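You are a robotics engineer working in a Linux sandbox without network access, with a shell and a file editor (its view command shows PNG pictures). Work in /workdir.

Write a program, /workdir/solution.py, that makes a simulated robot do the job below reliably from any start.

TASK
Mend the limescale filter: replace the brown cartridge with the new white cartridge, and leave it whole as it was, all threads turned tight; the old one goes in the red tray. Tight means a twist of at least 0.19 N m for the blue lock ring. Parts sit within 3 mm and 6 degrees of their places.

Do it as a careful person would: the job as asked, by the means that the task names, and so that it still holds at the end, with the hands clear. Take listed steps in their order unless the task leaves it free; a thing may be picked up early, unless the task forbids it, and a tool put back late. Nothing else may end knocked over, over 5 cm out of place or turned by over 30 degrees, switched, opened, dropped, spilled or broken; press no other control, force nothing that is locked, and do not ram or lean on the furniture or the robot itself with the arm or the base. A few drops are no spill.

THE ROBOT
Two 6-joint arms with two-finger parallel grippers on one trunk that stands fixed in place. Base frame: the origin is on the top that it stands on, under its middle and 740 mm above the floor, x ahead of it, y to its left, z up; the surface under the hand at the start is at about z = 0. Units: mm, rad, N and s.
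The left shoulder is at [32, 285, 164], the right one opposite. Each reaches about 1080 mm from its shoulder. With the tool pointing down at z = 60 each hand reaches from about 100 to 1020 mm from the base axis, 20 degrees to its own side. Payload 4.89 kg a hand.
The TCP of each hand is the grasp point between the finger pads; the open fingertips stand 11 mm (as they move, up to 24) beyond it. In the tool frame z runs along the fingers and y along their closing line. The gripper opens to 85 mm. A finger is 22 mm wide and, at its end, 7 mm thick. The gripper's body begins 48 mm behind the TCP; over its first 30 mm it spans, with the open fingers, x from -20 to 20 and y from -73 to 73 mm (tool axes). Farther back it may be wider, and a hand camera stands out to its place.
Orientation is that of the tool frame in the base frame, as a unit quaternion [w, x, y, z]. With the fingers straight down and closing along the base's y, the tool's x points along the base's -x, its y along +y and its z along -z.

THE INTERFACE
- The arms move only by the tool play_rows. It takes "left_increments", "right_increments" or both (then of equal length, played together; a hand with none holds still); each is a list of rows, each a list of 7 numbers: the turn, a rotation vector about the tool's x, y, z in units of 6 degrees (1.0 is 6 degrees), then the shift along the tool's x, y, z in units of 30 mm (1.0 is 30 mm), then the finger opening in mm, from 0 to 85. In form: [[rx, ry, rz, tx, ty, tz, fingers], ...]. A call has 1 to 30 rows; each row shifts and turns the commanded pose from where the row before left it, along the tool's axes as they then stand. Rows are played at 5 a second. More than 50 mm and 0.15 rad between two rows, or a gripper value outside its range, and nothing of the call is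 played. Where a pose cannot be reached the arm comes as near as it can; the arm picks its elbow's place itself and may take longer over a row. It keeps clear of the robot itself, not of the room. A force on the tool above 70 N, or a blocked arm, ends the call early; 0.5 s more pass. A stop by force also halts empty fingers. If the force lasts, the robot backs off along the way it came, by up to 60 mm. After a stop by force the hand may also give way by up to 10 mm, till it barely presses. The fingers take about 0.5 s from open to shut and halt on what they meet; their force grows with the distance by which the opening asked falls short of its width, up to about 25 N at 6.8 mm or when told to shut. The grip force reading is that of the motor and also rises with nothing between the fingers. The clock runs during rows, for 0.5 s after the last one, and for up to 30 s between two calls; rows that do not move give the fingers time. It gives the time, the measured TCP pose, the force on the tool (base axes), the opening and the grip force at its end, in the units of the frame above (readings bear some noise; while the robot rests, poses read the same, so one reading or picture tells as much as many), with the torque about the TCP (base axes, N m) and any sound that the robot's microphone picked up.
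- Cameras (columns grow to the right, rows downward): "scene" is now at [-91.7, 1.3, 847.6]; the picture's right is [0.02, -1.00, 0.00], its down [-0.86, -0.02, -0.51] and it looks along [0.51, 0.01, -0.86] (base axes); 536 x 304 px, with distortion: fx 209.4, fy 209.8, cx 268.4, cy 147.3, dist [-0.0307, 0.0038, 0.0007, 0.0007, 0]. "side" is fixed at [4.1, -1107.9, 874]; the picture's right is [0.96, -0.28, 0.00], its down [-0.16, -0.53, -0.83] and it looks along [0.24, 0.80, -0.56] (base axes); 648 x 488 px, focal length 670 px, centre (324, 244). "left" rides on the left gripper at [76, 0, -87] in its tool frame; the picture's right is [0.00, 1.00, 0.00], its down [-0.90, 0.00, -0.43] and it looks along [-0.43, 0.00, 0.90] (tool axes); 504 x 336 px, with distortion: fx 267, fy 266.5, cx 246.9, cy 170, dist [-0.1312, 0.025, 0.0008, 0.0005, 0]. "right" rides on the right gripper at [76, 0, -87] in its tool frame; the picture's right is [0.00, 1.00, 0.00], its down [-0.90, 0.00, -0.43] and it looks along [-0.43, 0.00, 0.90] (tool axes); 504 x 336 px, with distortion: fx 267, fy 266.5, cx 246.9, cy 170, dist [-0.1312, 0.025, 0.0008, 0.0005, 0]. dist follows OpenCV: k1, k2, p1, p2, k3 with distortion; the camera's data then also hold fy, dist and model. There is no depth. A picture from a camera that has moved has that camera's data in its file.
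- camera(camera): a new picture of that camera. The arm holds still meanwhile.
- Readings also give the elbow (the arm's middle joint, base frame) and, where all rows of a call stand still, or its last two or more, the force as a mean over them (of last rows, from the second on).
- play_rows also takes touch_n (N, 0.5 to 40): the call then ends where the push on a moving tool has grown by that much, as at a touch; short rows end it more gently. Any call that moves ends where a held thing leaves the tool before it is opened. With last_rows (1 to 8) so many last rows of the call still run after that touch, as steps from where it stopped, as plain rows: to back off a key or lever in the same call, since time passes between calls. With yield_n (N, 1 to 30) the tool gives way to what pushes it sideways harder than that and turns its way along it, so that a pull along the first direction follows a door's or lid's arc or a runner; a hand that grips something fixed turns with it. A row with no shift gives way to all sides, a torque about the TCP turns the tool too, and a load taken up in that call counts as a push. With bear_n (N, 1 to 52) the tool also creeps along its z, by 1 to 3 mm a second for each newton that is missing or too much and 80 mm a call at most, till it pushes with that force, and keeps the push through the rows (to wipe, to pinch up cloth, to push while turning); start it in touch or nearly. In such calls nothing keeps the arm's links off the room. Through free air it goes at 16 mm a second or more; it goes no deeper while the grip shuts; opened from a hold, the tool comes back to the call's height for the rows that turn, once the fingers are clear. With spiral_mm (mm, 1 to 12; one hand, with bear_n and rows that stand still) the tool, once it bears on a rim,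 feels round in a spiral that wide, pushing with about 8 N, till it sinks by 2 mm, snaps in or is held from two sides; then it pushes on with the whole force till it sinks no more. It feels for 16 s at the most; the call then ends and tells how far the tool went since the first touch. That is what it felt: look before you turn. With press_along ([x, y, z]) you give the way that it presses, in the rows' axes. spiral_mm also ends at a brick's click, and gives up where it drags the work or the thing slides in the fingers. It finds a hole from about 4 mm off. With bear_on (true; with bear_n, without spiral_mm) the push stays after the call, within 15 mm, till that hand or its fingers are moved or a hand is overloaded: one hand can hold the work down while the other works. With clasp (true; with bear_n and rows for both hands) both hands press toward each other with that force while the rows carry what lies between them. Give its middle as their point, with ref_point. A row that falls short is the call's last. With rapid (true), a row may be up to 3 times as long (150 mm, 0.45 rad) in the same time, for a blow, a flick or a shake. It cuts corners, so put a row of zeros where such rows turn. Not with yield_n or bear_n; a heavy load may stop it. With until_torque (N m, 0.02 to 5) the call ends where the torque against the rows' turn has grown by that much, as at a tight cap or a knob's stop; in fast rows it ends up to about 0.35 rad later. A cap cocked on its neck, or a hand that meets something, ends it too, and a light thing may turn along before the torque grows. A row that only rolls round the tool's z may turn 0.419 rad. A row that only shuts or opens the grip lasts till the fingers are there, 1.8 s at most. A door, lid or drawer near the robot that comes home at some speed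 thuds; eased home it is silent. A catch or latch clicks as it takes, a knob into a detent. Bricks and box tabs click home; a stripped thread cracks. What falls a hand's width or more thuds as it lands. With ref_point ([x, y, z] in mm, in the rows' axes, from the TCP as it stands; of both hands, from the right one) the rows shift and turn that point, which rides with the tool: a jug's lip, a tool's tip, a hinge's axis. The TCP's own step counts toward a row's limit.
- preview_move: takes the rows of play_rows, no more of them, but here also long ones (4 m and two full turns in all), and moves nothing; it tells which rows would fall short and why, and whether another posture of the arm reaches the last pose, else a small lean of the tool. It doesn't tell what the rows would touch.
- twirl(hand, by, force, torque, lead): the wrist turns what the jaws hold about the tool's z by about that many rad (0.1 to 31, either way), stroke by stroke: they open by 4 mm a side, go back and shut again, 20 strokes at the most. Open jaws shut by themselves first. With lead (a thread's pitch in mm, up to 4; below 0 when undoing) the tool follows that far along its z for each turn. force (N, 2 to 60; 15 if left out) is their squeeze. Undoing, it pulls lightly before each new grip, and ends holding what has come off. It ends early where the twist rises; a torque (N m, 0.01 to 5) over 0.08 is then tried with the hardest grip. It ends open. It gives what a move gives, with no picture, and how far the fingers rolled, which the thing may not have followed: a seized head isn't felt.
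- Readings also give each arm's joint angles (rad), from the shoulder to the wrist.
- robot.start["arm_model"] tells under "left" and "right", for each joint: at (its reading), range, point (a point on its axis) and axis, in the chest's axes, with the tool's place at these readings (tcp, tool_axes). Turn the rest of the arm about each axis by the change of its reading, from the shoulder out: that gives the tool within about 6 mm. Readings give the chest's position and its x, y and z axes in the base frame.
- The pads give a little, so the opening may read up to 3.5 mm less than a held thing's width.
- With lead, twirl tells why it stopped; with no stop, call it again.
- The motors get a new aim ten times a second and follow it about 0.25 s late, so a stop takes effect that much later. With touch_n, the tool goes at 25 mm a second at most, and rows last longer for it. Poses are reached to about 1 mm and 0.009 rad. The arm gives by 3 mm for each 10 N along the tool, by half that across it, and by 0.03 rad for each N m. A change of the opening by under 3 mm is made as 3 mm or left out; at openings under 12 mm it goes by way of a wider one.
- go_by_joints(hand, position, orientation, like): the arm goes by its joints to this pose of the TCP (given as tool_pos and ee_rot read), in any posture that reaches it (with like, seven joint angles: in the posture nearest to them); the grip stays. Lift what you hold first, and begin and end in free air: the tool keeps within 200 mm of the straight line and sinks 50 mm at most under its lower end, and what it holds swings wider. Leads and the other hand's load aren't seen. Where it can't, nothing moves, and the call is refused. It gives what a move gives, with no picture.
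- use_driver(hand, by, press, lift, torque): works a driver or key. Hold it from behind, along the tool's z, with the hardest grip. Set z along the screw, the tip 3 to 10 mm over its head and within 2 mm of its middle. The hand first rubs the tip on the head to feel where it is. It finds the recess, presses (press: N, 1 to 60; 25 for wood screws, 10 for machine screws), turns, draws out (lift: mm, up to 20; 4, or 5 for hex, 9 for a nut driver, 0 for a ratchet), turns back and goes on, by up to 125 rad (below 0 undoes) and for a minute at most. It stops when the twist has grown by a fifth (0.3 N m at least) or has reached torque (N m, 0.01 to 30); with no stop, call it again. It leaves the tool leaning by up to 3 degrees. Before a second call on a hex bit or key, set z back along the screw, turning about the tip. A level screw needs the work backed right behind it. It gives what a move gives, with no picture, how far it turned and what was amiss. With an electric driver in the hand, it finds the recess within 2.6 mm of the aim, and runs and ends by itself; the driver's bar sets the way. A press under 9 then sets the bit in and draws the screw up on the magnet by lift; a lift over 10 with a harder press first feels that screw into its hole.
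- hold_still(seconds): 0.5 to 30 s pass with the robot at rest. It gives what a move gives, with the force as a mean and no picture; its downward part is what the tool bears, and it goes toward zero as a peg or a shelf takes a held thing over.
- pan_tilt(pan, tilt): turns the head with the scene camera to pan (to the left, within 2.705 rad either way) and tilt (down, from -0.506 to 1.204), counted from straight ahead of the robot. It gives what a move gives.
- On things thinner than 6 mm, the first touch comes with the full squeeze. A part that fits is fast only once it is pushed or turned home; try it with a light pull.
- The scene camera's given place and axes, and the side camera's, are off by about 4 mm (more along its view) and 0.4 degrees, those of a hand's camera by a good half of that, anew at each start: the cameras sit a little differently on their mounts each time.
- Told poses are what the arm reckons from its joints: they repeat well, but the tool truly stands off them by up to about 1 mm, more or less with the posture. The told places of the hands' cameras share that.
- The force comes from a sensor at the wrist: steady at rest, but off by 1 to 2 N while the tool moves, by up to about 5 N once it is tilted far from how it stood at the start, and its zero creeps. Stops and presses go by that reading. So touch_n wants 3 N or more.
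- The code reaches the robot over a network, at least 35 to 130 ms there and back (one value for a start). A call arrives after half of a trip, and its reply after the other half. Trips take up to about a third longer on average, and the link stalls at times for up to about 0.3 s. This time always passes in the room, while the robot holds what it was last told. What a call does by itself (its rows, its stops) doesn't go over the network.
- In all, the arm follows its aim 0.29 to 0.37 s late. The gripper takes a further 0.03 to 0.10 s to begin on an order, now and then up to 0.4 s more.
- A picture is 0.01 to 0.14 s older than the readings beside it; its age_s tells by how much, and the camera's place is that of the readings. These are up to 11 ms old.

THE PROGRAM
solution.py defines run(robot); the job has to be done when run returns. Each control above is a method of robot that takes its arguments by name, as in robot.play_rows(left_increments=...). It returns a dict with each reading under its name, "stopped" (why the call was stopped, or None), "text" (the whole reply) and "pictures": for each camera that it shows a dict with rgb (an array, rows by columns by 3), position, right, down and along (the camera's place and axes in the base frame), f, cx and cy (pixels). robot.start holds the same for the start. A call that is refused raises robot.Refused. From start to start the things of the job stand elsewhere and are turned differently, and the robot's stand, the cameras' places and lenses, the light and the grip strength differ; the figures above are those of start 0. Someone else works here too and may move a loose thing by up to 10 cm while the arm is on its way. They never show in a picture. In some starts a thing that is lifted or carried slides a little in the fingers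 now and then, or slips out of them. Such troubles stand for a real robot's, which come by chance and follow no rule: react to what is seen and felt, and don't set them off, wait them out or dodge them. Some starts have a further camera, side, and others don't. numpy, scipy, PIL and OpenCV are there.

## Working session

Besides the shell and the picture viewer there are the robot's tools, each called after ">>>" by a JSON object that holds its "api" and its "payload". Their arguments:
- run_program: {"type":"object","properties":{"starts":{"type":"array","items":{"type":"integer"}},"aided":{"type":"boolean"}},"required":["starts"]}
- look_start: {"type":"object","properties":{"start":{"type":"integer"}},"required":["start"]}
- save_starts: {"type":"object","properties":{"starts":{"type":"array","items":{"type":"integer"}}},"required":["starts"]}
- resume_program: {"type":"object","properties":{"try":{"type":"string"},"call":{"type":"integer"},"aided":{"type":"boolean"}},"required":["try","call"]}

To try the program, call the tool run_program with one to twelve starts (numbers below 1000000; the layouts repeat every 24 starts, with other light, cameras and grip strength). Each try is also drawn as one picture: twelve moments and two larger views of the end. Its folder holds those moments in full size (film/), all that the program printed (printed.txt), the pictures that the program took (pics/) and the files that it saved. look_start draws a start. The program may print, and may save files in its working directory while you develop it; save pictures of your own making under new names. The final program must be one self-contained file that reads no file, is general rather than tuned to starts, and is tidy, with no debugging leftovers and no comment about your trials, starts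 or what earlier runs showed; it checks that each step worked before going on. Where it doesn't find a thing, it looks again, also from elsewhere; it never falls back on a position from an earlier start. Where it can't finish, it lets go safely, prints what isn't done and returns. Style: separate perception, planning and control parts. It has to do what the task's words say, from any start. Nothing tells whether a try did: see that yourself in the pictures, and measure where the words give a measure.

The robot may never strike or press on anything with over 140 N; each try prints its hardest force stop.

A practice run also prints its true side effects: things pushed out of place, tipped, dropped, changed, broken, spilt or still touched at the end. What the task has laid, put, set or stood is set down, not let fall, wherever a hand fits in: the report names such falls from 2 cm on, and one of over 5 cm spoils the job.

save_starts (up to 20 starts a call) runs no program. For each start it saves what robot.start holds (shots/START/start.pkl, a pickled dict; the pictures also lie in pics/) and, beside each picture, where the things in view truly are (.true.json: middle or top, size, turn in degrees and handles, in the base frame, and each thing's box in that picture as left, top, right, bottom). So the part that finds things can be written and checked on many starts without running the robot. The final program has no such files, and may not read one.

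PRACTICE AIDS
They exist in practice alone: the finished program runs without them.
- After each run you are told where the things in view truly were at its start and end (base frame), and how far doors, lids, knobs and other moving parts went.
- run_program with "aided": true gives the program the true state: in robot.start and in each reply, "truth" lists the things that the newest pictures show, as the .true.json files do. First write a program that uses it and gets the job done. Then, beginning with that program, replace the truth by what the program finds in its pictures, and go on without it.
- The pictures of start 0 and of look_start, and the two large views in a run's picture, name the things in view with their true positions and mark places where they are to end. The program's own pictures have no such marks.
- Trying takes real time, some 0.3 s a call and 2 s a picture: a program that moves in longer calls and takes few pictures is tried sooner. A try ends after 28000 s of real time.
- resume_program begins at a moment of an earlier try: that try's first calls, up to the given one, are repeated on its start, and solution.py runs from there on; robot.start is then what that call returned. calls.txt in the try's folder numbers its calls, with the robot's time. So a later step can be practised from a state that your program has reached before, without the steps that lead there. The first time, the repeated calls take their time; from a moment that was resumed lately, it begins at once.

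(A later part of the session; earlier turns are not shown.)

```bash
cd /workdir; cat dev/p2_plan.py
```

```text
# ======================================================================================
# Planning
# ======================================================================================

SAFE_Z = 390.0          # a tool at this height passes over everything on the table
GOOD_ROOM = 14.0        # clearance that a path should keep
ROW_SHIFT, ROW_TURN = 45.0, 8.0
OPEN = 85.0
RING_TILT = 55.0
UNSEEN_X = -135.0       # behind this line the cameras see little, so the low hand stays out
YAWS = np.arange(-180.0, 180.0, 15.0)

# Spheres (x, y, z, radius) that cover the hand, in the tool frame.
HAND_SPHERES = np.array([
    (0, -48, -38, 23), (0, 48, -38, 23), (0, -48, -68, 24), (0, 48, -68, 24), (0, 0, -72, 24),
    (80, 0, -97, 24), (55, 0, -113, 13), (-42, 0, -100, 24),
    (0, 0, -122, 42), (0, 0, -160, 42), (0, 0, -200, 42), (0, 0, -242, 44), (0, 0, -268, 42)], float)

# Spheres that cover the trunk: its foot, the bracket on it and the camera's mast.
TRUNK_SPHERES = np.array(
    [(0, 0, 25, 54), (0, 0, 70, 42)] + [(x, 0, 120, 36) for x in (-75, -45, -15, 15, 50)]
    + [(-0.19 * rise, 0, 120 + rise, 28) for rise in range(30, 720, 35)], float)


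def between(a, b, shift=ROW_SHIFT, turn=ROW_TURN):
    """Poses along the straight way from a (left out) to b."""
    count = max(1, math.ceil(np.linalg.norm(b.p - a.p) / shift - 1e-6),
                math.ceil(math.hypot(b.yaw - a.yaw, b.tilt - a.tilt) / turn - 1e-6))
    return [Pose(a.p + (b.p - a.p) * k, a.yaw + (b.yaw - a.yaw) * k, a.tilt + (b.tilt - a.tilt) * k)
            for k in np.arange(1, count + 1) / count]


class Linkage:
    """Closed-form postures of one arm (elbow up), as spheres for clearance checks."""

    def __init__(self, start, side):
        model = start["arm_model"][side]
        points = np.array(model["point"]) + start["chest position"]
        normal, tool_z = np.array(model["axis"][1]), np.array(model["tool_axes"])[:, 2]
        offsets = (points - points[0]) @ normal
        flat = points - np.outer(offsets, normal)
        wrist_to_tcp = np.array(model["tcp"]) + start["chest position"] - points[5]
        self.base = points[0]
        self.sign = float(np.sign(offsets[5]))
        self.upper_offset, self.fore_offset, self.wrist_offset = np.abs(offsets[[1, 3, 5]])
        self.upper, self.fore = np.linalg.norm(flat[3] - flat[1]), np.linalg.norm(flat[4] - flat[3])
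        self.hand = abs(wrist_to_tcp @ tool_z)
        self.wrist = math.sqrt(wrist_to_tcp @ wrist_to_tcp - self.hand ** 2)
        self.bend_range = model["range"][3]
        self.roll_limit = math.degrees(model["range"][6][1]) - 5.0

    def posture(self, poses):
        """Tool axes, joint places, wrist roll and whether each pose can be reached."""
        tcp = np.array([pose.p for pose in poses])
        axes = np.array([tool_axes(pose.yaw, pose.tilt) for pose in poses])
        wrist2 = tcp - self.hand * axes[:, :, 2]
        offset = wrist2 - self.base
        radius = np.hypot(offset[:, 0], offset[:, 1])
        heading = np.arctan2(offset[:, 1], offset[:, 0]) - self.sign * np.arcsin(
            np.minimum(self.wrist_offset / radius, 1.0))
        ahead = np.column_stack([np.cos(heading), np.sin(heading), 0 * heading])
        inward = self.sign * np.cross(UP, ahead)
        link = unit(self.sign * np.cross(axes[:, :, 2], inward))
        wrist1 = wrist2 - self.wrist * link
        reach, rise = np.sum((wrist1 - self.base) * ahead, 1), wrist1[:, 2] - self.base[2]
        bend = np.arccos(np.clip((reach ** 2 + rise ** 2 - self.upper ** 2 - self.fore ** 2)
                                 / (2 * self.upper * self.fore), -1, 1))
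        lean = np.arctan2(reach, rise) - np.arctan2(self.fore * np.sin(bend), self.upper + self.fore * np.cos(bend))
        elbow = self.base + self.upper * (np.sin(lean)[:, None] * ahead + np.cos(lean)[:, None] * UP)
        roll = np.degrees(np.arctan2(np.sum(link * axes[:, :, 1], 1), -np.sum(link * axes[:, :, 0], 1)))
        plain = np.degrees(heading) - np.array([pose.yaw for pose in poses])
        roll = plain + wrap(roll - plain)
        ok = ((radius > self.wrist_offset + 45) & (np.abs(roll) < self.roll_limit)
              & (bend > self.bend_range[0] + 0.3) & (bend < self.bend_range[1] - 0.08))
        joints = dict(shoulder=self.base + self.upper_offset * inward, elbow=elbow + self.upper_offset * inward,
                      knee=elbow + self.fore_offset * inward, wrist1=wrist1, wrist2=wrist2, link=link,
                      fore=wrist1 - (self.wrist_offset - self.fore_offset) * inward, inward=inward)
        return tcp, axes, joints, roll, ok

    def spheres(self, poses, extra):
        """Spheres of the outer arm with `extra` (tool frame), of the inner arm, and the reachability."""
        tcp, axes, j, _, ok = self.posture(poses)

        def chain(a, b, radii):
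            k = np.linspace(0, 1, len(radii))[None, :, None]
            centres = a[:, None] * (1 - k) + b[:, None] * k
            return np.concatenate([centres, np.broadcast_to(np.array(radii, float)[None, :, None],
                                                            (len(tcp), len(radii), 1))], 2)

        local = np.vstack([HAND_SPHERES, extra])
        hand = np.concatenate([tcp[:, None] + np.einsum("nij,kj->nki", axes, local[:, :3]),
                               np.broadcast_to(local[None, :, 3:], (len(tcp), len(local), 1))], 2)
        outer = np.concatenate([hand, chain(j["wrist2"], j["wrist1"] - 20 * j["link"], [44] * 4),
                                chain(j["wrist1"], j["fore"] - 20 * j["inward"], [44] * 5)], 1)
        fore = chain(j["fore"], j["knee"], [46] * 8 + [62] * 3)
        foot = np.broadcast_to(self.base, tcp.shape)
        inner = np.concatenate([chain(foot * (1, 1, 0.2), foot, [76, 66, 66]),
                                chain(foot, j["shoulder"] + 15 * j["inward"], [62] * 4),
                                chain(j["shoulder"], j["elbow"], [62] + [56] * 8 + [64])], 1)
        return outer, fore, inner, ok

    def unwound(self, pose):
        """The same pose with its yaw counted so that the wrist's roll is smallest."""
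        roll = self.posture([pose])[3][0]
        return pose._replace(yaw=pose.yaw + 360.0 * round(roll / 360.0))

    def rest_pose(self):
        outward = -self.sign * 58.0
        return Pose(at(self.base + 440.0 * toward(outward), SAFE_Z + 10), outward, 0.0)

    def swing(self, a, b):
        """Poses from a to b on an arc around the arm's base, which keeps the hand away from it."""
        (r0, h0), (r1, h1) = [(apart(q.p, self.base), bearing(q.p - self.base)) for q in (a, b)]
        sweep = wrap(h1 - h0)
        length = math.hypot(r1 - r0, b.p[2] - a.p[2], math.radians(sweep) * max(r0, r1))
        count = max(1, math.ceil(length / ROW_SHIFT), math.ceil(math.hypot(b.yaw - a.yaw, b.tilt - a.tilt) / ROW_TURN))
        return [Pose(at(self.base + (r0 + (r1 - r0) * k) * toward(h0 + sweep * k), a.p[2] + (b.p[2] - a.p[2]) * k),
                     a.yaw + (b.yaw - a.yaw) * k, a.tilt + (b.tilt - a.tilt) * k)
                for k in np.arange(1, count + 1) / count]


def sphere_gaps(moving, fixed):
    """Smallest gap, for each pose, between its spheres and the fixed ones (shared or per pose)."""
    fixed = fixed if fixed.ndim == 3 else fixed[None]
    span = np.linalg.norm(moving[:, :, None, :3] - fixed[:, None, :, :3], axis=3)
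    return (span - moving[:, :, None, 3] - fixed[:, None, :, 3]).min((1, 2))


def load_spheres(opening, part=None, hold=None):
    """Spheres, in the tool frame, that cover the fingers and a part between them."""
    spheres = [(0, side * (opening / 2 + 5), z, 12) for side in (-1, 1) for z in (-12, 10)]
    if part is not None:
        foot, axis = held_at(hold)
        spheres += [(*(foot + level * axis), part.width / 2 + 2) for level in np.arange(12, part.length, 18)]
        spheres += [(*(foot + 16 * axis), part.bands[0].radius + 2)]
    return np.array(spheres, float)


def tube_points(foot, axis, length, radius):
    """Points over the surface of a cylinder."""
    u, v = across(axis)
    turn = np.linspace(0, 2 * np.pi, 14, endpoint=False)[:, None]
    rim = np.vstack([radius * (np.cos(turn) * u + np.sin(turn) * v), np.zeros(3)])
    return np.vstack([foot + axis * step + rim for step in np.linspace(0, length, int(length / 10) + 2)])


def head_points(plate, top):
    """Points over the head with its unions, and over what stands on it up to this height."""
    along = toward(plate.yaw)
    corners = on_plate(plate.xy, plate.yaw, [(x, y) for x in range(-60, 61, 20) for y in (-40, 40)], PLATE_TOP)
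    return np.vstack([corners, tube_points(at(plate.xy, 22) - 64 * along, along, 128, 14),
                      tube_points(at(plate.xy, 0), UP, 58, 29), tube_points(at(plate.xy, 0), UP, top, 19)])


def ring_pose(xy, z, yaw):
    """The slanted grip on the ring at this height."""
    return drawn_back(Pose(at(xy, z), yaw, RING_TILT), 8.0)


class Planner:
    """Knows what stands on the table and finds poses and paths that keep clear of it."""

    def __init__(self, start):
        self.links = {side: Linkage(start, side) for side in SIDES}
        self.obstacles = {}
        self.tops = np.zeros((0, 3))

    def own_body(self, points):
        """Which of these points lie on the trunk or on the arms' feet."""
        near = cKDTree(TRUNK_SPHERES[:, :3]).query(points)[0] < 75
        for link in self.links.values():
            near |= np.linalg.norm(points[:, :2] - link.base[:2], axis=1) < 100 + 0.45 * np.maximum(points[:, 2] - 60, 0)
        return near

    def set_tops(self, tops):
        """Takes everything under these tops as solid."""
        self.tops = tops
        self.set_obstacle("clutter", [at(top, z) for top in tops for z in np.arange(top[2], 0, -20.0)])

    def forget_clutter(self, place, radius, height):
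        """Drops the tops that belong to a part which is known by name from now on."""
        self.set_tops(self.tops[(np.linalg.norm(self.tops[:, :2] - place[:2], axis=1) > radius) | (self.tops[:, 2] > height)])

    def set_obstacle(self, name, points):
        if points is None or len(points) == 0:
            self.obstacles.pop(name, None)
        else:
            self.obstacles[name] = cKDTree(points)

    def floor_gaps(self, spots):
        """Level distance from each spot to the nearest known thing or foot of the robot."""
        solid = [tree.data[:, :2] for tree in self.obstacles.values()]
        solid += [tube_points(at(xy, 0), UP, 0, 100)[:, :2] for xy in [(0, 0)] + [link.base for link in self.links.values()]]
        return cKDTree(np.vstack(solid)).query(np.array(spots)[:, :2])[0]

    def room(self, side, poses, extra, skip=()):
        """Clearance of the arm at each pose, the other arm at rest; very low where out of reach."""
        outer, fore, inner, ok = self.links[side].spheres(poses, extra)
        other = self.links[SIDES[side == "right"]]
        resting = np.concatenate(other.spheres([other.rest_pose()], load_spheres(OPEN))[:3], 1)[0]
        whole = np.concatenate([outer, fore, inner[:, 7:]], 1)
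        body = np.delete(outer, np.s_[len(HAND_SPHERES):len(HAND_SPHERES) + len(extra)], 1)
        gaps = [sphere_gaps(whole, TRUNK_SPHERES), sphere_gaps(whole, resting), sphere_gaps(outer, inner) - 15.0,
                sphere_gaps(outer[:, :8], fore), (body[..., 2] - body[..., 3]).min(1) + 8.0,
                (np.maximum(outer[..., 0] - UNSEEN_X, outer[..., 2] - SAFE_Z + 60) - outer[..., 3]).min(1)]
        for name, tree in self.obstacles.items():
            if name not in skip:
                span = tree.query(whole[..., :3], distance_upper_bound=160.0)[0]
                gaps.append((span - whole[..., 3]).min(1))
        return np.where(ok, np.min(gaps, 0), -999.0)

    def rank(self, side, options, extra, skip=(), yaw=None):
        """Sorts equally long pose lists by clearance and by a small turn from this yaw: (merit, poses)."""
        link = self.links[side]
        turns = 360.0 * np.round(link.posture([poses[0] for poses in options])[3] / 360.0)
        options = [[pose._replace(yaw=pose.yaw + turn) for pose in poses] for poses, turn in zip(options, turns)]
        rooms = self.room(side, [pose for poses in options for pose in poses], extra, skip).reshape(len(options), -1)
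        yaw = bearing(options[0][0].p - link.base) if yaw is None else yaw
        ranked = [(min(room, GOOD_ROOM + 8) - 0.02 * abs(poses[0].yaw - yaw), poses)
                  for room, poses in zip(rooms.min(1), options) if room > 2]
        return sorted(ranked, key=lambda option: -option[0])

    def ring_window(self, side, xy, z):
        """The widest span of yaws (low, high) over which the hand can circle the ring, or None."""
        yaws = self.links[side].unwound(ring_pose(xy, z, 0.0)).yaw + np.arange(-240.0, 241.0, 7.5)
        rooms = np.min([self.room(side, [drawn_back(ring_pose(xy, z, yaw), back) for yaw in yaws], load_spheres(72), ("head",))
                        for back in (0.0, 55.0)], 0)
        for least in (GOOD_ROOM + 4, GOOD_ROOM - 4, 4.0):
            labels, _ = ndimage.label(rooms > least)
            span = yaws[labels == np.bincount(labels, labels > 0).argmax()] if labels.any() else []
            if len(span) > (6 if least > 5 else 4):
                spare = max(0.0, span[-1] - span[0] - 135.0) / 2
                return span[0] + spare, span[-1] - spare
        return None

    def route(self, side, start, goal, extra, skip=()):
        """Up, across and down again: the lowest such path with good clearance, else the best one."""
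        link = self.links[side]
        ends = self.room(side, [start, goal], extra, skip).min()
        floor = max(start.p[2], goal.p[2])
        best, best_room = None, -math.inf
        for height in [floor] + [z for z in (130, 170, 220, 280, 340, SAFE_Z + 10) if z > floor + 15]:
            a, b = raised(start, height), raised(goal, height)
            upright = [a._replace(tilt=0.0), b._replace(tilt=0.0)]
            for stops in ([], upright, [upright[0], upright[1]._replace(yaw=a.yaw), upright[1]],
                          [upright[0], upright[0]._replace(yaw=b.yaw), upright[1]]):
                path, here = [], start
                for there in [a, *stops, b, goal]:
                    if np.linalg.norm(there.p - here.p) + abs(there.yaw - here.yaw) + abs(there.tilt - here.tilt) > 0.01:
                        path += link.swing(here, there)
                    here = there
                path = path or [goal]
                room = self.room(side, path, extra, skip).min()
                if room >= min(GOOD_ROOM + 6, ends - 1.0) and room > 0:
                    return path, room
                if room > best_room:
                    best, best_room = path, room
        return best, best_room


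def upright_grips(part, foot, lift):
    """Ways to take a standing part from above: hover, grip, lifted."""
    heights = (part.length + 46.0, part.grip, part.grip + lift)
    return [[Pose(foot + z * UP, yaw, 0.0) for z in heights] for yaw in YAWS]


def lying_grips(part, foot, axis):
    """Slanted ways to take a lying part so that it can be stood on its foot: approach, grip, lifted."""
    options = []
    for turn, tilt in ((180, -30), (180, -21), (180, -12), (0, 42), (0, 50)):
        lean = math.radians(abs(tilt))
        middle = foot + (part.grip - 4.0) * axis
        fingertips = 22.0 * math.cos(lean) + 11.0 * math.sin(lean)
        grip = drawn_back(Pose(middle, bearing(axis) + turn, tilt), (fingertips - 10.0) / math.cos(lean))
        options.append([drawn_back(grip, 75.0), grip, shifted(grip, 75.0 * UP)])
    return options


def set_downs(hold, foot, lift):
    """Ways to stand a held part on a place: above it, down, hand drawn back."""
    downs = [holding_pose(hold, foot, yaw) for yaw in YAWS]
    return [[shifted(down, lift * UP), down, drawn_back(down, 60.0)] for down in downs]
```

```bash
cd /workdir; cat dev/p1a_cam.py dev/p1b_fit.py
```

```text
# ======================================================================================
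# Perception
# ======================================================================================

# Margins, all positive inside the colour, over the log ratios red/green and blue/green.
COLOURS = {"blue": lambda r, b: (b - r - 0.12, b - 0.06),
           "green": lambda r, b: (-r - b - 0.09, -2 * r - 0.08),
           "red": lambda r, b: (r - 0.32, r + 2 * b + 0.08),
           "brown": lambda r, b: (r - b - 0.16, 2 * r - 0.05, b + 0.42),
           "grey": lambda r, b: (0.09 - np.abs(r + b), 0.13 - (r - b), 0.22 - (b - r)),
           "brass": lambda r, b: (-b - 0.27, r + 0.04, 0.08 - b - r)}


class View:
    """A picture with its camera. `mount` corrects a hand camera's place (mm) and turn (degrees)."""

    def __init__(self, picture, mount=None, open_fingers=True):
        self.rgb = np.asarray(picture["rgb"], np.float32)
        self.height, self.width = self.rgb.shape[:2]
        self.focal = np.array([picture["f"], picture.get("fy", picture["f"])])
        self.centre = np.array([picture["cx"], picture["cy"]])
        self.dist = np.array(picture.get("dist", np.zeros(5)), float)
        u, _, vt = np.linalg.svd(np.array([picture[key] for key in ("right", "down", "along")], float))
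        self._told = np.array(picture["position"], float), u @ vt
        self.set_mount(np.zeros(6) if mount is None else mount)
        self.clear = np.ones((self.height, self.width), bool)
        if open_fingers:
            rows, columns = np.mgrid[:self.height, :self.width]
            x, y = np.abs(columns - self.centre[0]) / self.focal[0], (rows - self.centre[1]) / self.focal[1]
            self.clear = ~((y > 0.12) & (x > 0.27) & (x < 0.33 + 1.5 * y)) & (y < 0.58)

    @cached_property
    def _chroma(self):
        """Log ratios of red and of blue to green, counted from the picture's grey."""
        smooth = cv2.GaussianBlur(self.rgb, (0, 0), 0.7)
        lit = np.log(smooth[self.clear & (smooth[..., 1] > 60)] + 1)
        ratios, grey = lit[:, ::2] - lit[:, 1:2], np.array([0.0, -0.06])
        for spread in (0.3, 0.15, 0.08):
            near = ratios[np.abs(ratios - grey).max(1) < spread]
            grey = np.median(near, 0) if len(near) > 500 else grey
        red, blue = np.clip(grey, (-0.17, -0.2), (0.12, 0.08))
        logs = np.log(smooth * np.exp([-red, 0.0, -blue]) + 60)
        return logs[..., 0] - logs[..., 1], logs[..., 2] - logs[..., 1]

    def tint(self, colour, margin=0.0):
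        """How surely each pixel lies inside this colour by that margin, from 0 to 1."""
        return np.clip(0.5 + (np.min(COLOURS[colour](*self._chroma), 0) - margin) / 0.08, 0, 1) * self.clear

    def set_mount(self, mount):
        place, axes = self._told
        self.place = place + mount[:3] @ axes
        self.axes = Rotation.from_rotvec(np.radians(mount[3:])).as_matrix() @ axes

    def project(self, points):
        local = (np.asarray(points) - self.place) @ self.axes.T
        depth = np.maximum(local[..., 2], 1e-3)
        x, y = np.clip(local[..., 0] / depth, -1.8, 1.8), np.clip(local[..., 1] / depth, -1.8, 1.8)
        k1, k2, p1, p2, k3 = self.dist
        r2 = x * x + y * y
        gain = 1 + r2 * (k1 + r2 * (k2 + r2 * k3))
        return np.stack([x * gain + 2 * p1 * x * y + p2 * (r2 + 2 * x * x),
                         y * gain + 2 * p2 * x * y + p1 * (r2 + 2 * y * y)], -1) * self.focal + self.centre

    def rays(self, pixels):
        pixels = np.asarray(pixels, float)
        flat = cv2.undistortPointsIter(((pixels - self.centre) / self.focal).reshape(-1, 1, 2), np.eye(3), self.dist,
                                       None, None, (cv2.TERM_CRITERIA_COUNT, 20, 0)).reshape(pixels.shape)
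        return np.concatenate([flat, np.ones_like(flat[..., :1])], -1) @ self.axes

    def on_level(self, pixels, z):
        """Where the pixels' rays meet the level plane at this height."""
        rays = self.rays(pixels)
        return self.place + rays * (z - self.place[2]) / np.minimum(rays[..., 2:], -1e-3)

    def sample(self, image, pixels):
        """Values of an image of this view at the pixels (an array of rows); 0 outside."""
        return cv2.remap(np.asarray(image, np.float32), pixels.astype(np.float32), None, cv2.INTER_LINEAR)

    def shows(self, points):
        pixels = self.project(np.reshape(points, (1, -1, 3)))
        return self.sample(self.clear, pixels)[0] > 0.99


def stereo_points(view, others, top=340.0):
    """Places of the textured spots of a view, by matching it to two others on level planes."""
    def grey(v):
        return cv2.GaussianBlur(np.log(v.rgb.mean(2) + 12), (0, 0), 0.8)

    def box(image):
        return cv2.blur(image, (7, 7))

    step = 8
    grid = np.stack(np.meshgrid(np.arange(0, view.width, step), np.arange(0, view.height, step)), -1) + (step - 1) / 2
    size = (grid.shape[1] * step, grid.shape[0] * step)
    base = max(apart(view.place, other.place) for other in others)
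    near, far = 1 / (view.place[2] - top), 1 / (view.place[2] + 40)
    levels = view.place[2] - 1 / np.linspace(far, near, int((near - far) * base * view.focal[0] / 0.8))
    a = grey(view)
    mean_a = box(a)
    var_a = box(a * a) - mean_a ** 2
    images = [(other, grey(other), cv2.erode(other.clear.astype(np.float32), np.ones((9, 9)), borderValue=0))
              for other in others]
    rays = view.rays(grid)
    scores = np.empty((len(levels), view.height, view.width), np.float32)
    for i, z in enumerate(levels):
        points = view.place + rays * (z - view.place[2]) / np.minimum(rays[..., 2:], -0.05)
        match = []
        for other, image, clear in images:
            pixels = cv2.resize(other.project(points).astype(np.float32), size)[:view.height, :view.width]
            b = other.sample(image, pixels)
            mean_b = box(b)
            match.append(2 * (box(a * b) - mean_a * mean_b) / (var_a + box(b * b) - mean_b ** 2 + 1e-4)
                         * (other.sample(clear, pixels) > 0.99))
        scores[i] = np.min(match, 0)
    best, score = scores.argmax(0), scores.max(0)
    rival = np.where(np.abs(np.arange(len(levels))[:, None, None] - best) > 4, scores, -1).max(0)
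    good = (score > 0.75) & (1 - rival > 2.0 * (1 - score) + 0.08) & (best < len(levels) - 1)
    good &= cv2.erode(view.clear.astype(np.uint8), np.ones((17, 17)), borderValue=0) > 0
    patches = np.where(good, best, -1).astype(np.int16)
    cv2.filterSpeckles(patches, -1, 40, 1)
    rows, columns = np.nonzero(patches >= 0)
    return view.on_level(np.column_stack([columns, rows]), levels[best[rows, columns]][:, None])


def height_map(points, cell=14.0):
    """Tops of whatever rises from the table, as (x, y, z) per cell; specks in the air are dropped."""
    points = points[(points[:, 2] > 12) & (np.abs(points[:, :2]).max(1) < 1100)]
    voxels, counts = np.unique(np.floor(points / cell).astype(int), axis=0, return_counts=True)
    middles = (voxels[counts >= 4] + 0.5) * cell
    if len(middles) == 0:
        return middles
    tree = cKDTree(middles)
    _, groups = connected_components(tree.sparse_distance_matrix(tree, 3.2 * cell), directed=False)
    lowest = ndimage.minimum(middles[:, 2], groups, np.arange(groups.max() + 1))
    middles = middles[(lowest[groups] < 130) & (np.bincount(groups)[groups] >= 4)]
    middles = middles[np.argsort(-middles[:, 2])]
    return middles[np.unique(middles[:, :2], axis=0, return_index=True)[1]]


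# A part is seen by its coloured bands, given along its axis from its foot. `faces` tells which of a
# band's two end faces lie open to view.
Band = namedtuple("Band", "colour radius start end faces")
Part = namedtuple("Part", "name length width grip bands")
Sighting = namedtuple("Sighting", "foot axis support")
Blob = namedtuple("Blob", "place narrow wide")


def cartridge(name, colour):
    return Part(name, 76.0, 28.0, 58.0, (Band(colour, 13.8, 0.0, 17.0, (True, False)),
                                         Band(colour, 13.8, 69.7, 76.0, (False, True))))


NEW = cartridge("white cartridge", "green")
OLD = cartridge("brown cartridge", "brown")
DOME = Part("dome with the lock ring", 86.0, 38.0, 63.0, (Band("blue", 28.8, 0.6, 18.6, (True, True)),))
TRAY_RIM, TRAY_FLOOR = 30.0, 4.0
SEAT_Z, SPIGOT_Z = 42.0, 58.0       # dome and cartridge stand on the seat, round the spigot
RING_Z, PITCH, TURNS = 51.6, 2.0, 3.0


def across(axis):
    """Two unit vectors square to the axis and to each other."""
    u = unit(np.cross(axis, (1.0, 0.0, 0.0) if abs(axis[0]) < 0.8 else UP))
    return u, np.cross(axis, u)


def outline(view, foot, axis, band):
    """Points on the band's visible border, as offsets from the foot, and their outward normals in the picture."""
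    u, v = across(axis)
    turn = np.linspace(0, 2 * np.pi, 48, endpoint=False)[:, None]
    radial, tangent = np.cos(turn) * u + np.sin(turn) * v, np.cos(turn) * v - np.sin(turn) * u
    points, tangents = [], []
    for level, sense, is_open in ((band.start, -1, band.faces[0]), (band.end, 1, band.faces[1])):
        rim = level * axis + band.radius * radial
        sight = unit(view.place - foot - rim)
        wall = np.sum(radial * sight, 1)
        face_shows = sense * sight[0] @ axis > 0
        keep = wall < 0 if face_shows and is_open else wall > (0.3 if face_shows else 0.0)
        if face_shows and not is_open and abs(sight[0] @ axis) > 0.6:
            continue
        points.append(rim[keep])
        tangents.append(tangent[keep])
    sight = view.place - foot
    level_sight = sight - axis * (sight @ axis)
    reach = np.linalg.norm(level_sight)
    if reach > max(1.5 * band.radius, 0.5 * abs(sight @ axis)):
        front, lean = level_sight / reach, band.radius / reach
        for sense in (-1, 1):
            edge = band.radius * (lean * front + sense * math.sqrt(1 - lean ** 2) * np.cross(axis, front))
            levels = np.arange(band.start + 1.5, band.end - 1, 1.5)[:, None]
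            points.append(edge + levels * axis)
            tangents.append(np.tile(axis, (len(levels), 1)))
    points, tangents = np.vstack(points), np.vstack(tangents)
    pixels = view.project(foot + points)
    normals = unit(view.project(foot + points + 0.1 * tangents) - pixels)[:, ::-1] * (1, -1)
    middle = view.project(foot + axis * (band.start + band.end) / 2)
    return points, normals * np.sign(np.sum(normals * (pixels - middle), 1))[:, None]


def find_edges(view, tint, pixels, normals, reach):
    """Along each normal, the offset (pixels) at which the colour ends, and whether it plainly does."""
    steps = np.arange(-reach - 3.0, reach + 3.01, 0.5)
    lines = pixels[:, None] + steps[:, None] * normals[:, None]
    colour = view.sample(tint, lines)
    sums = np.cumsum(colour, 1)
    drop = (2 * sums[:, 6:-6] - sums[:, :-12] - sums[:, 12:]) / 6 - 0.01 * np.abs(steps[6:-6])
    rough = steps[6:-6][drop.argmax(1)]
    near = np.arange(-3.0, 3.01, 0.25)
    for _ in range(2):
        lines = pixels[:, None] + (rough[:, None] + near)[..., None] * normals[:, None]
        profile = view.sample(view.rgb, lines)
        inside, outside = profile[:, 1:5].mean(1), profile[:, -5:-1].mean(1)
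        contrast = inside - outside
        share = np.sum((profile - outside[:, None]) * contrast[:, None], 2) / (np.sum(contrast ** 2, 1)[:, None] + 1)
        rough = rough + 0.25 * np.clip(share[:, 4:-4], 0, 1).sum(1) - 2.125
    return rough, (drop.max(1) > 0.4) & (view.sample(view.clear, lines).min(1) > 0.99)


def fit_bands(views, bands, layout, guess, spread, reaches=(7, 4, 2, 2)):
    """Fits a part's outline to the pictures.

    `layout` turns the unknowns into the part's foot and axis; `spread` tells how far each unknown is
    likely to lie from its guess. Returns the unknowns and the share of the outline found in the worst view.
    """
    guess = np.array(guess, float)
    unknowns, support = guess, 0.0
    tints = [{colour: view.tint(colour) for colour in {band.colour for band in bands}} for view in views]
    for reach in reaches:
        foot, axis = layout(unknowns)
        found, totals = [], []
        for view, tint in zip(views, tints):
            parts = []
            for band in bands:
                points, normals = outline(view, foot, axis, band)
                if len(points):
                    pixels = view.project(foot + points)
                    offsets, plain = find_edges(view, tint[band.colour], pixels, normals, reach)
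                    parts.append((points, normals, np.sum(pixels * normals, 1) + offsets, plain))
            points, normals, targets, plain = (np.concatenate(column) for column in zip(*parts))
            found.append((view, points[plain], normals[plain], targets[plain]))
            totals.append(len(points))

        def misses(trial):
            new_foot, new_axis = layout(trial)
            moved = [new_foot + points + np.cross(np.cross(axis, new_axis), points) for _, points, _, _ in found]
            return [np.sum(view.project(points) * normals, 1) - targets
                    for points, (view, _, normals, targets) in zip(moved, found)]

        def residuals(trial):
            edges = np.concatenate(misses(trial))
            return np.concatenate([edges / (1 + (edges / (0.35 * reach)) ** 2) ** 0.4, (trial - guess) / spread])

        unknowns = least_squares(residuals, unknowns, x_scale=spread, max_nfev=12).x
        support = min(np.sum(np.abs(miss) < 1.0) / total for miss, total in zip(misses(unknowns), totals))
    return unknowns, support
```

```bash
cd /workdir; cat dev/p1c_plate.py dev/p1d_find.py; cat dev/see.py dev/data.py
```

```text
# The head is known by the four holes in its steel plate and by the brass unions between them.
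PLATE_HOLES = np.array([(50.0, 30.0), (-50.0, 30.0), (-50.0, -30.0), (50.0, -30.0)])
PLATE_TOP = 5.2
MOUNT_SPREAD = np.array([1.4, 1.4, 2.6, 0.15, 0.15, 0.15])
Plate = namedtuple("Plate", "xy yaw holes pixels")


def on_plate(xy, yaw, offsets, z):
    offsets = np.asarray(offsets, float)
    return at(xy, z) + offsets[:, :1] * toward(yaw) + offsets[:, 1:] * toward(yaw + 90.0)


def dark_spots(view, near, half, cell=0.75):
    """Places of round dark spots of a plate hole's size."""
    steps = np.arange(-half, half, cell)
    grid = np.stack([*np.meshgrid(near[0] + steps, near[1] + steps), np.full((len(steps),) * 2, PLATE_TOP)], -1)
    pixels = view.project(grid)
    grey = cv2.GaussianBlur(np.log(view.sample(view.rgb.mean(2), pixels) + 20), (0, 0), 0.9 / cell)
    turns = np.linspace(0, 2 * np.pi, 12, endpoint=False)
    around = np.sort([np.roll(grey, np.round(6.5 / cell * np.array([math.cos(a), math.sin(a)])).astype(int), (0, 1))
                      for a in turns], 0)[1]
    depth = cv2.GaussianBlur(around - cv2.dilate(grey, np.ones((5, 5))), (0, 0), 1.0)
    peaks = (depth == cv2.dilate(depth, np.ones((11, 11)))) & (depth > 0.06)
    peaks &= ndimage.binary_erosion(view.sample(view.clear, pixels) > 0.99, iterations=12)
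    spots = []
    for row, column in sorted(np.argwhere(peaks), key=lambda peak: -depth[tuple(peak)])[:24]:
        spot = grid[row, column]
        for _ in range(2):
            radial = np.column_stack([np.cos(turns), np.sin(turns), 0 * turns])
            lines = spot + radial[:, None] * np.linspace(1.5, 6.5, 21)[:, None]
            profile = view.sample(view.rgb.mean(2), view.project(lines))
            low, high = np.median(profile[:, :3]), profile[:, -3:].mean(1, keepdims=True)
            rims = np.clip((high - profile) / np.maximum(high - low, 1.0), 0, 1).sum(1) * 0.25
            spot = spot + np.clip(rims - np.median(rims), -1.5, 1.5) @ radial / 6
        if abs(np.median(rims) + 1.4 - 4.0) < 1.0 and np.std(rims) < 0.7:
            spots.append(spot)
    return np.reshape(spots, (-1, 3))


def find_plate(view, near, half=190.0):
    """The head's plate within reach of a place, or None."""
    spots, brass = dark_spots(view, near, half), view.tint("brass")
    unions = [(sense * x, y) for sense in (-1, 1) for x in (38, 44, 50, 56) for y in (-6, 0, 6)]
    best, best_score = None, 2.3
    for (i, j), (a, b) in itertools.product(itertools.permutations(range(len(spots)), 2), ((0, 1), (1, 2), (0, 2), (1, 3))):
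        model = PLATE_HOLES[b] - PLATE_HOLES[a]
        if abs(apart(spots[i], spots[j]) / np.linalg.norm(model) - 1) > 0.035:
            continue
        yaw = bearing(spots[j] - spots[i]) - bearing(model)
        xy = ((spots[i] + spots[j]) / 2 - on_plate((0, 0), yaw, PLATE_HOLES[[a, b]], 0).mean(0))[:2]
        gaps = np.linalg.norm(on_plate(xy, yaw, PLATE_HOLES, PLATE_TOP)[:, None] - spots, axis=2)
        holes = np.nonzero(gaps.min(1) < 3.5)[0]
        golden = view.sample(brass, view.project(on_plate(xy, yaw, unions, 28.0))[None]).mean()
        score = len(holes) + golden - 0.02 * gaps.min(1)[holes].sum()
        if golden > 0.15 and score > best_score:
            best, best_score = Plate(xy, yaw, holes, view.project(spots[gaps.argmin(1)[holes]])), score
    return best and fit_plate([view], [best])[0]


def fit_plate(views, plates, with_mount=False):
    """One plate pose for all these sightings, the camera's mount if asked for, and the worst miss in pixels."""
    first = plates[0]
    flips = [2 * (abs(wrap(plate.yaw - first.yaw)) > 90) for plate in plates]

    def residuals(unknowns):
        corners = on_plate(unknowns[:2], unknowns[2], PLATE_HOLES, PLATE_TOP)
        misses = []
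        for view, plate, flip in zip(views, plates, flips):
            if with_mount:
                view.set_mount(unknowns[3:])
            misses.append((view.project(corners[(plate.holes + flip) % 4]) - plate.pixels).ravel())
        return np.concatenate(misses + [0.25 * unknowns[3:] / MOUNT_SPREAD[:len(unknowns) - 3]])

    fit = least_squares(residuals, np.r_[first.xy, first.yaw, np.zeros(6 * with_mount)], loss="soft_l1", f_scale=0.4)
    worst = np.abs(residuals(fit.x)).max()
    return first._replace(xy=fit.x[:2], yaw=fit.x[2]), fit.x[3:], worst


def blobs(view, colour, z, smallest, largest):
    """The patches of a colour within these widths (mm), taken as lying at this height."""
    found = []
    for margin in (0.0, 0.1):
        mask = cv2.morphologyEx((view.tint(colour, margin) > 0.5).astype(np.uint8), cv2.MORPH_CLOSE, np.ones((3, 3)))
        for contour in cv2.findContours(mask, cv2.RETR_EXTERNAL, cv2.CHAIN_APPROX_NONE)[0]:
            if cv2.contourArea(contour) >= 5:
                middle, sides, _ = cv2.minAreaRect(view.on_level(contour[:, 0], z)[:, :2].astype(np.float32))
                if smallest <= max(sides) <= largest and all(apart(middle, blob.place) > 4 for blob in found):
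                    found.append(Blob(at(middle, z), min(sides), max(sides)))
    return found


def likely_places(views, tops, colour, z, smallest, largest):
    """Places of such patches, those seen in most views first; pictures printed on tall things are left out."""
    tall = cKDTree(np.vstack([tops[tops[:, 2] > 160, :2], [(1e4, 1e4)]]))
    seen = np.reshape([(*blob.place, i) for i, view in enumerate(views) for blob in blobs(view, colour, z, smallest, largest)
                       if np.linalg.norm(blob.place[:2]) < 950 and tall.query(blob.place[:2])[0] > 35], (-1, 4))
    places = []
    while len(seen):
        close = np.linalg.norm(seen[:, None, :2] - seen[:, :2], axis=2) < 55
        best = max(close, key=lambda group: len(set(seen[group, 3])))
        places.append(np.median(seen[best, :3], 0))
        seen = seen[np.linalg.norm(seen[:, :3] - places[-1], axis=1) > 90]
    return places


def bare_share(view, xy, radius):
    """The share of a disc on the table that shows the table's grey, or None if it is out of view."""
    disc = np.array([at(xy, 0) + r * toward(a) for r in np.linspace(0.2, 1, 5) * radius for a in range(0, 360, 15)])
    if view.shows(disc).all():
        return float(view.sample(view.tint("grey"), view.project(disc)[None]).mean())
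    return None


def fit_part(views, part, foot, axis, spread):
    """Refines a part's pose; `spread` is the doubt about its height (mm) and about its lean (rad)."""
    u = unit(np.cross(axis, UP)) if abs(axis[2]) < 0.9 else across(axis)[0]
    v = np.cross(u, axis)
    pivot = part.bands[-1].end if abs(axis[2]) > 0.9 else part.length / 2

    def layout(unknowns):
        turned = unit(axis + unknowns[3] * u + unknowns[4] * v)
        return unknowns[:3] - pivot * turned, turned

    swing = spread[1] if abs(axis[2]) > 0.9 else 0.3
    unknowns, support = fit_bands(views, part.bands, layout, np.r_[foot + pivot * axis, 0, 0],
                                  np.array([30.0, 30.0, spread[0], swing, spread[1]]))
    return Sighting(*layout(unknowns), support)


def find_cartridge(view, part, near, reach=170.0):
    """The best match for a standing or lying cartridge around a place, or None."""
    colour, guesses = part.bands[0].colour, []
    for top in blobs(view, colour, part.length + 4, 20, 45):
        guesses.append((top.place - part.length * UP, UP, (4.0, 0.005)))
    caps = blobs(view, colour, part.width * 0.6, 14, 45)
    for a, b in itertools.permutations(caps, 2):
        if 54 < apart(a.place, b.place) < 80:
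            axis = unit(b.place - a.place)
            middle = at((a.place + b.place) / 2 - 2.2 * axis, part.width / 2)
            guesses.append((middle - axis * part.length / 2, axis, (2.0, 0.04)))
    found = [fit_part([view], part, *guess) for guess in guesses if apart(guess[0], near) < reach]
    return max((s for s in found if s.support > 0.4), key=lambda s: s.support, default=None)


def find_dome(view, near, reach=170.0):
    """The dome as it stands on the table in its ring, or None."""
    found = [fit_part([view], DOME, at(blob.place, 0), UP, (0.5, 0.005)) for blob in blobs(view, "blue", 12, 50, 80)
             if apart(blob.place, near) < reach]
    return max((s for s in found if s.support > 0.45), key=lambda s: s.support, default=None)


def find_tray(view, near, reach=220.0):
    trays = [blob.place for blob in blobs(view, "red", TRAY_RIM, 115, 155)
             if blob.narrow > 115 and apart(blob.place, near) < reach]
    return min(trays, key=lambda place: apart(place, near), default=None)


def foot_height(view, part, xy, guess):
    """The height of the foot of a part that stands on this axis, and the share of its outline found."""
    unknowns, support = fit_bands([view], part.bands[-1:], lambda x: (at(xy, 0) + x, UP), [0, 0, guess],
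                                  np.array([0.12, 0.12, 10.0]))
    return unknowns[2], support


def find_in_hand(view, part, place, axes, hold):
    """Measures anew how a part sits between the fingers of the tool at this pose, or gives None."""
    def layout(unknowns):
        foot, axis = held_at(Hold(*unknowns[:3]))
        return place + axes @ (foot + (0, unknowns[3], 0)), axes @ axis

    fits = [fit_bands([view], part.bands, layout, [hold.ahead, hold.grip + slide, hold.tilt + lean, 0.0],
                      np.array([1.0, 6.0, 5.0, 0.5]), (12, 7, 4, 2, 2))
            for slide, lean in ((0, 0), (8, 0), (0, 8), (0, -8))]
    unknowns, support = max(fits, key=lambda fit: fit[1])
    return Hold(*unknowns[:3]) if support > 0.3 else None
import sys,time; sys.path.insert(0,'/workdir/dev')
from data import *
for f in ('p0_base','p1a_cam','p1b_fit','p1c_plate','p1d_find'): exec(open('/workdir/dev/%s.py'%f).read())
np.set_printoptions(precision=2,suppress=True,linewidth=190)
def draw(v,foot,axis,bands,r=60,k=2.5):
    c=np.clip(v.project(foot+axis*(bands[0].start+bands[-1].end)/2).astype(int),0,(v.width,v.height)); im=crop(v.rgb.astype(np.uint8),c[0],c[1],r,k)
    for b in bands:
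        p,nn=outline(v,foot,axis,b)
        if not len(p): continue
        px=v.project(foot+p); o,pl=find_edges(v,v.tint(b.colour),px,nn,2)
        for q,e,g in zip(px,px+o[:,None]*nn,pl):
            cv2.circle(im,tuple(((q-c+r+.5)*k).astype(int)),1,(255,255,0),-1)
            if g: cv2.circle(im,tuple(((e-c+r+.5)*k).astype(int)),1,(255,0,0),-1)
    return im
import pickle, glob, numpy as np
def shots(n):
    f = [g for g in glob.glob('/workdir/runs/01[456]_start%d/shots.pkl' % n)][0]
    return pickle.load(open(f, 'rb'))
import cv2
def proj(c,P):
    R=np.array([c['right'],c['down'],c['along']]); X=(np.array(P,float).reshape(-1,3)-c['position'])@R.T
    K=np.array([[c['f'],0,c['cx']],[0,c.get('fy',c['f']),c['cy']],[0,0,1]])
    return cv2.projectPoints(X,np.zeros(3),np.zeros(3),K,np.array(c.get('dist',[0]*5),float))[0].reshape(-1,2)
def crop(im,u,v,r,k):
    im=cv2.copyMakeBorder(im,r,r,r,r,cv2.BORDER_CONSTANT); u=int(np.clip(u,0,im.shape[1]-2*r)); v=int(np.clip(v,0,im.shape[0]-2*r))
    return cv2.resize(im[v:v+2*r,u:u+2*r],None,fx=k,fy=k,interpolation=cv2.INTER_CUBIC)
def sheet(ims,cols,out='/workdir/pics/m.png'):
    ims=list(ims); ims+= [ims[0]*0]*(-len(ims)%cols)
    cv2.imwrite(out,np.vstack([np.hstack(ims[i:i+cols]) for i in range(0,len(ims),cols)])[...,::-1])
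```

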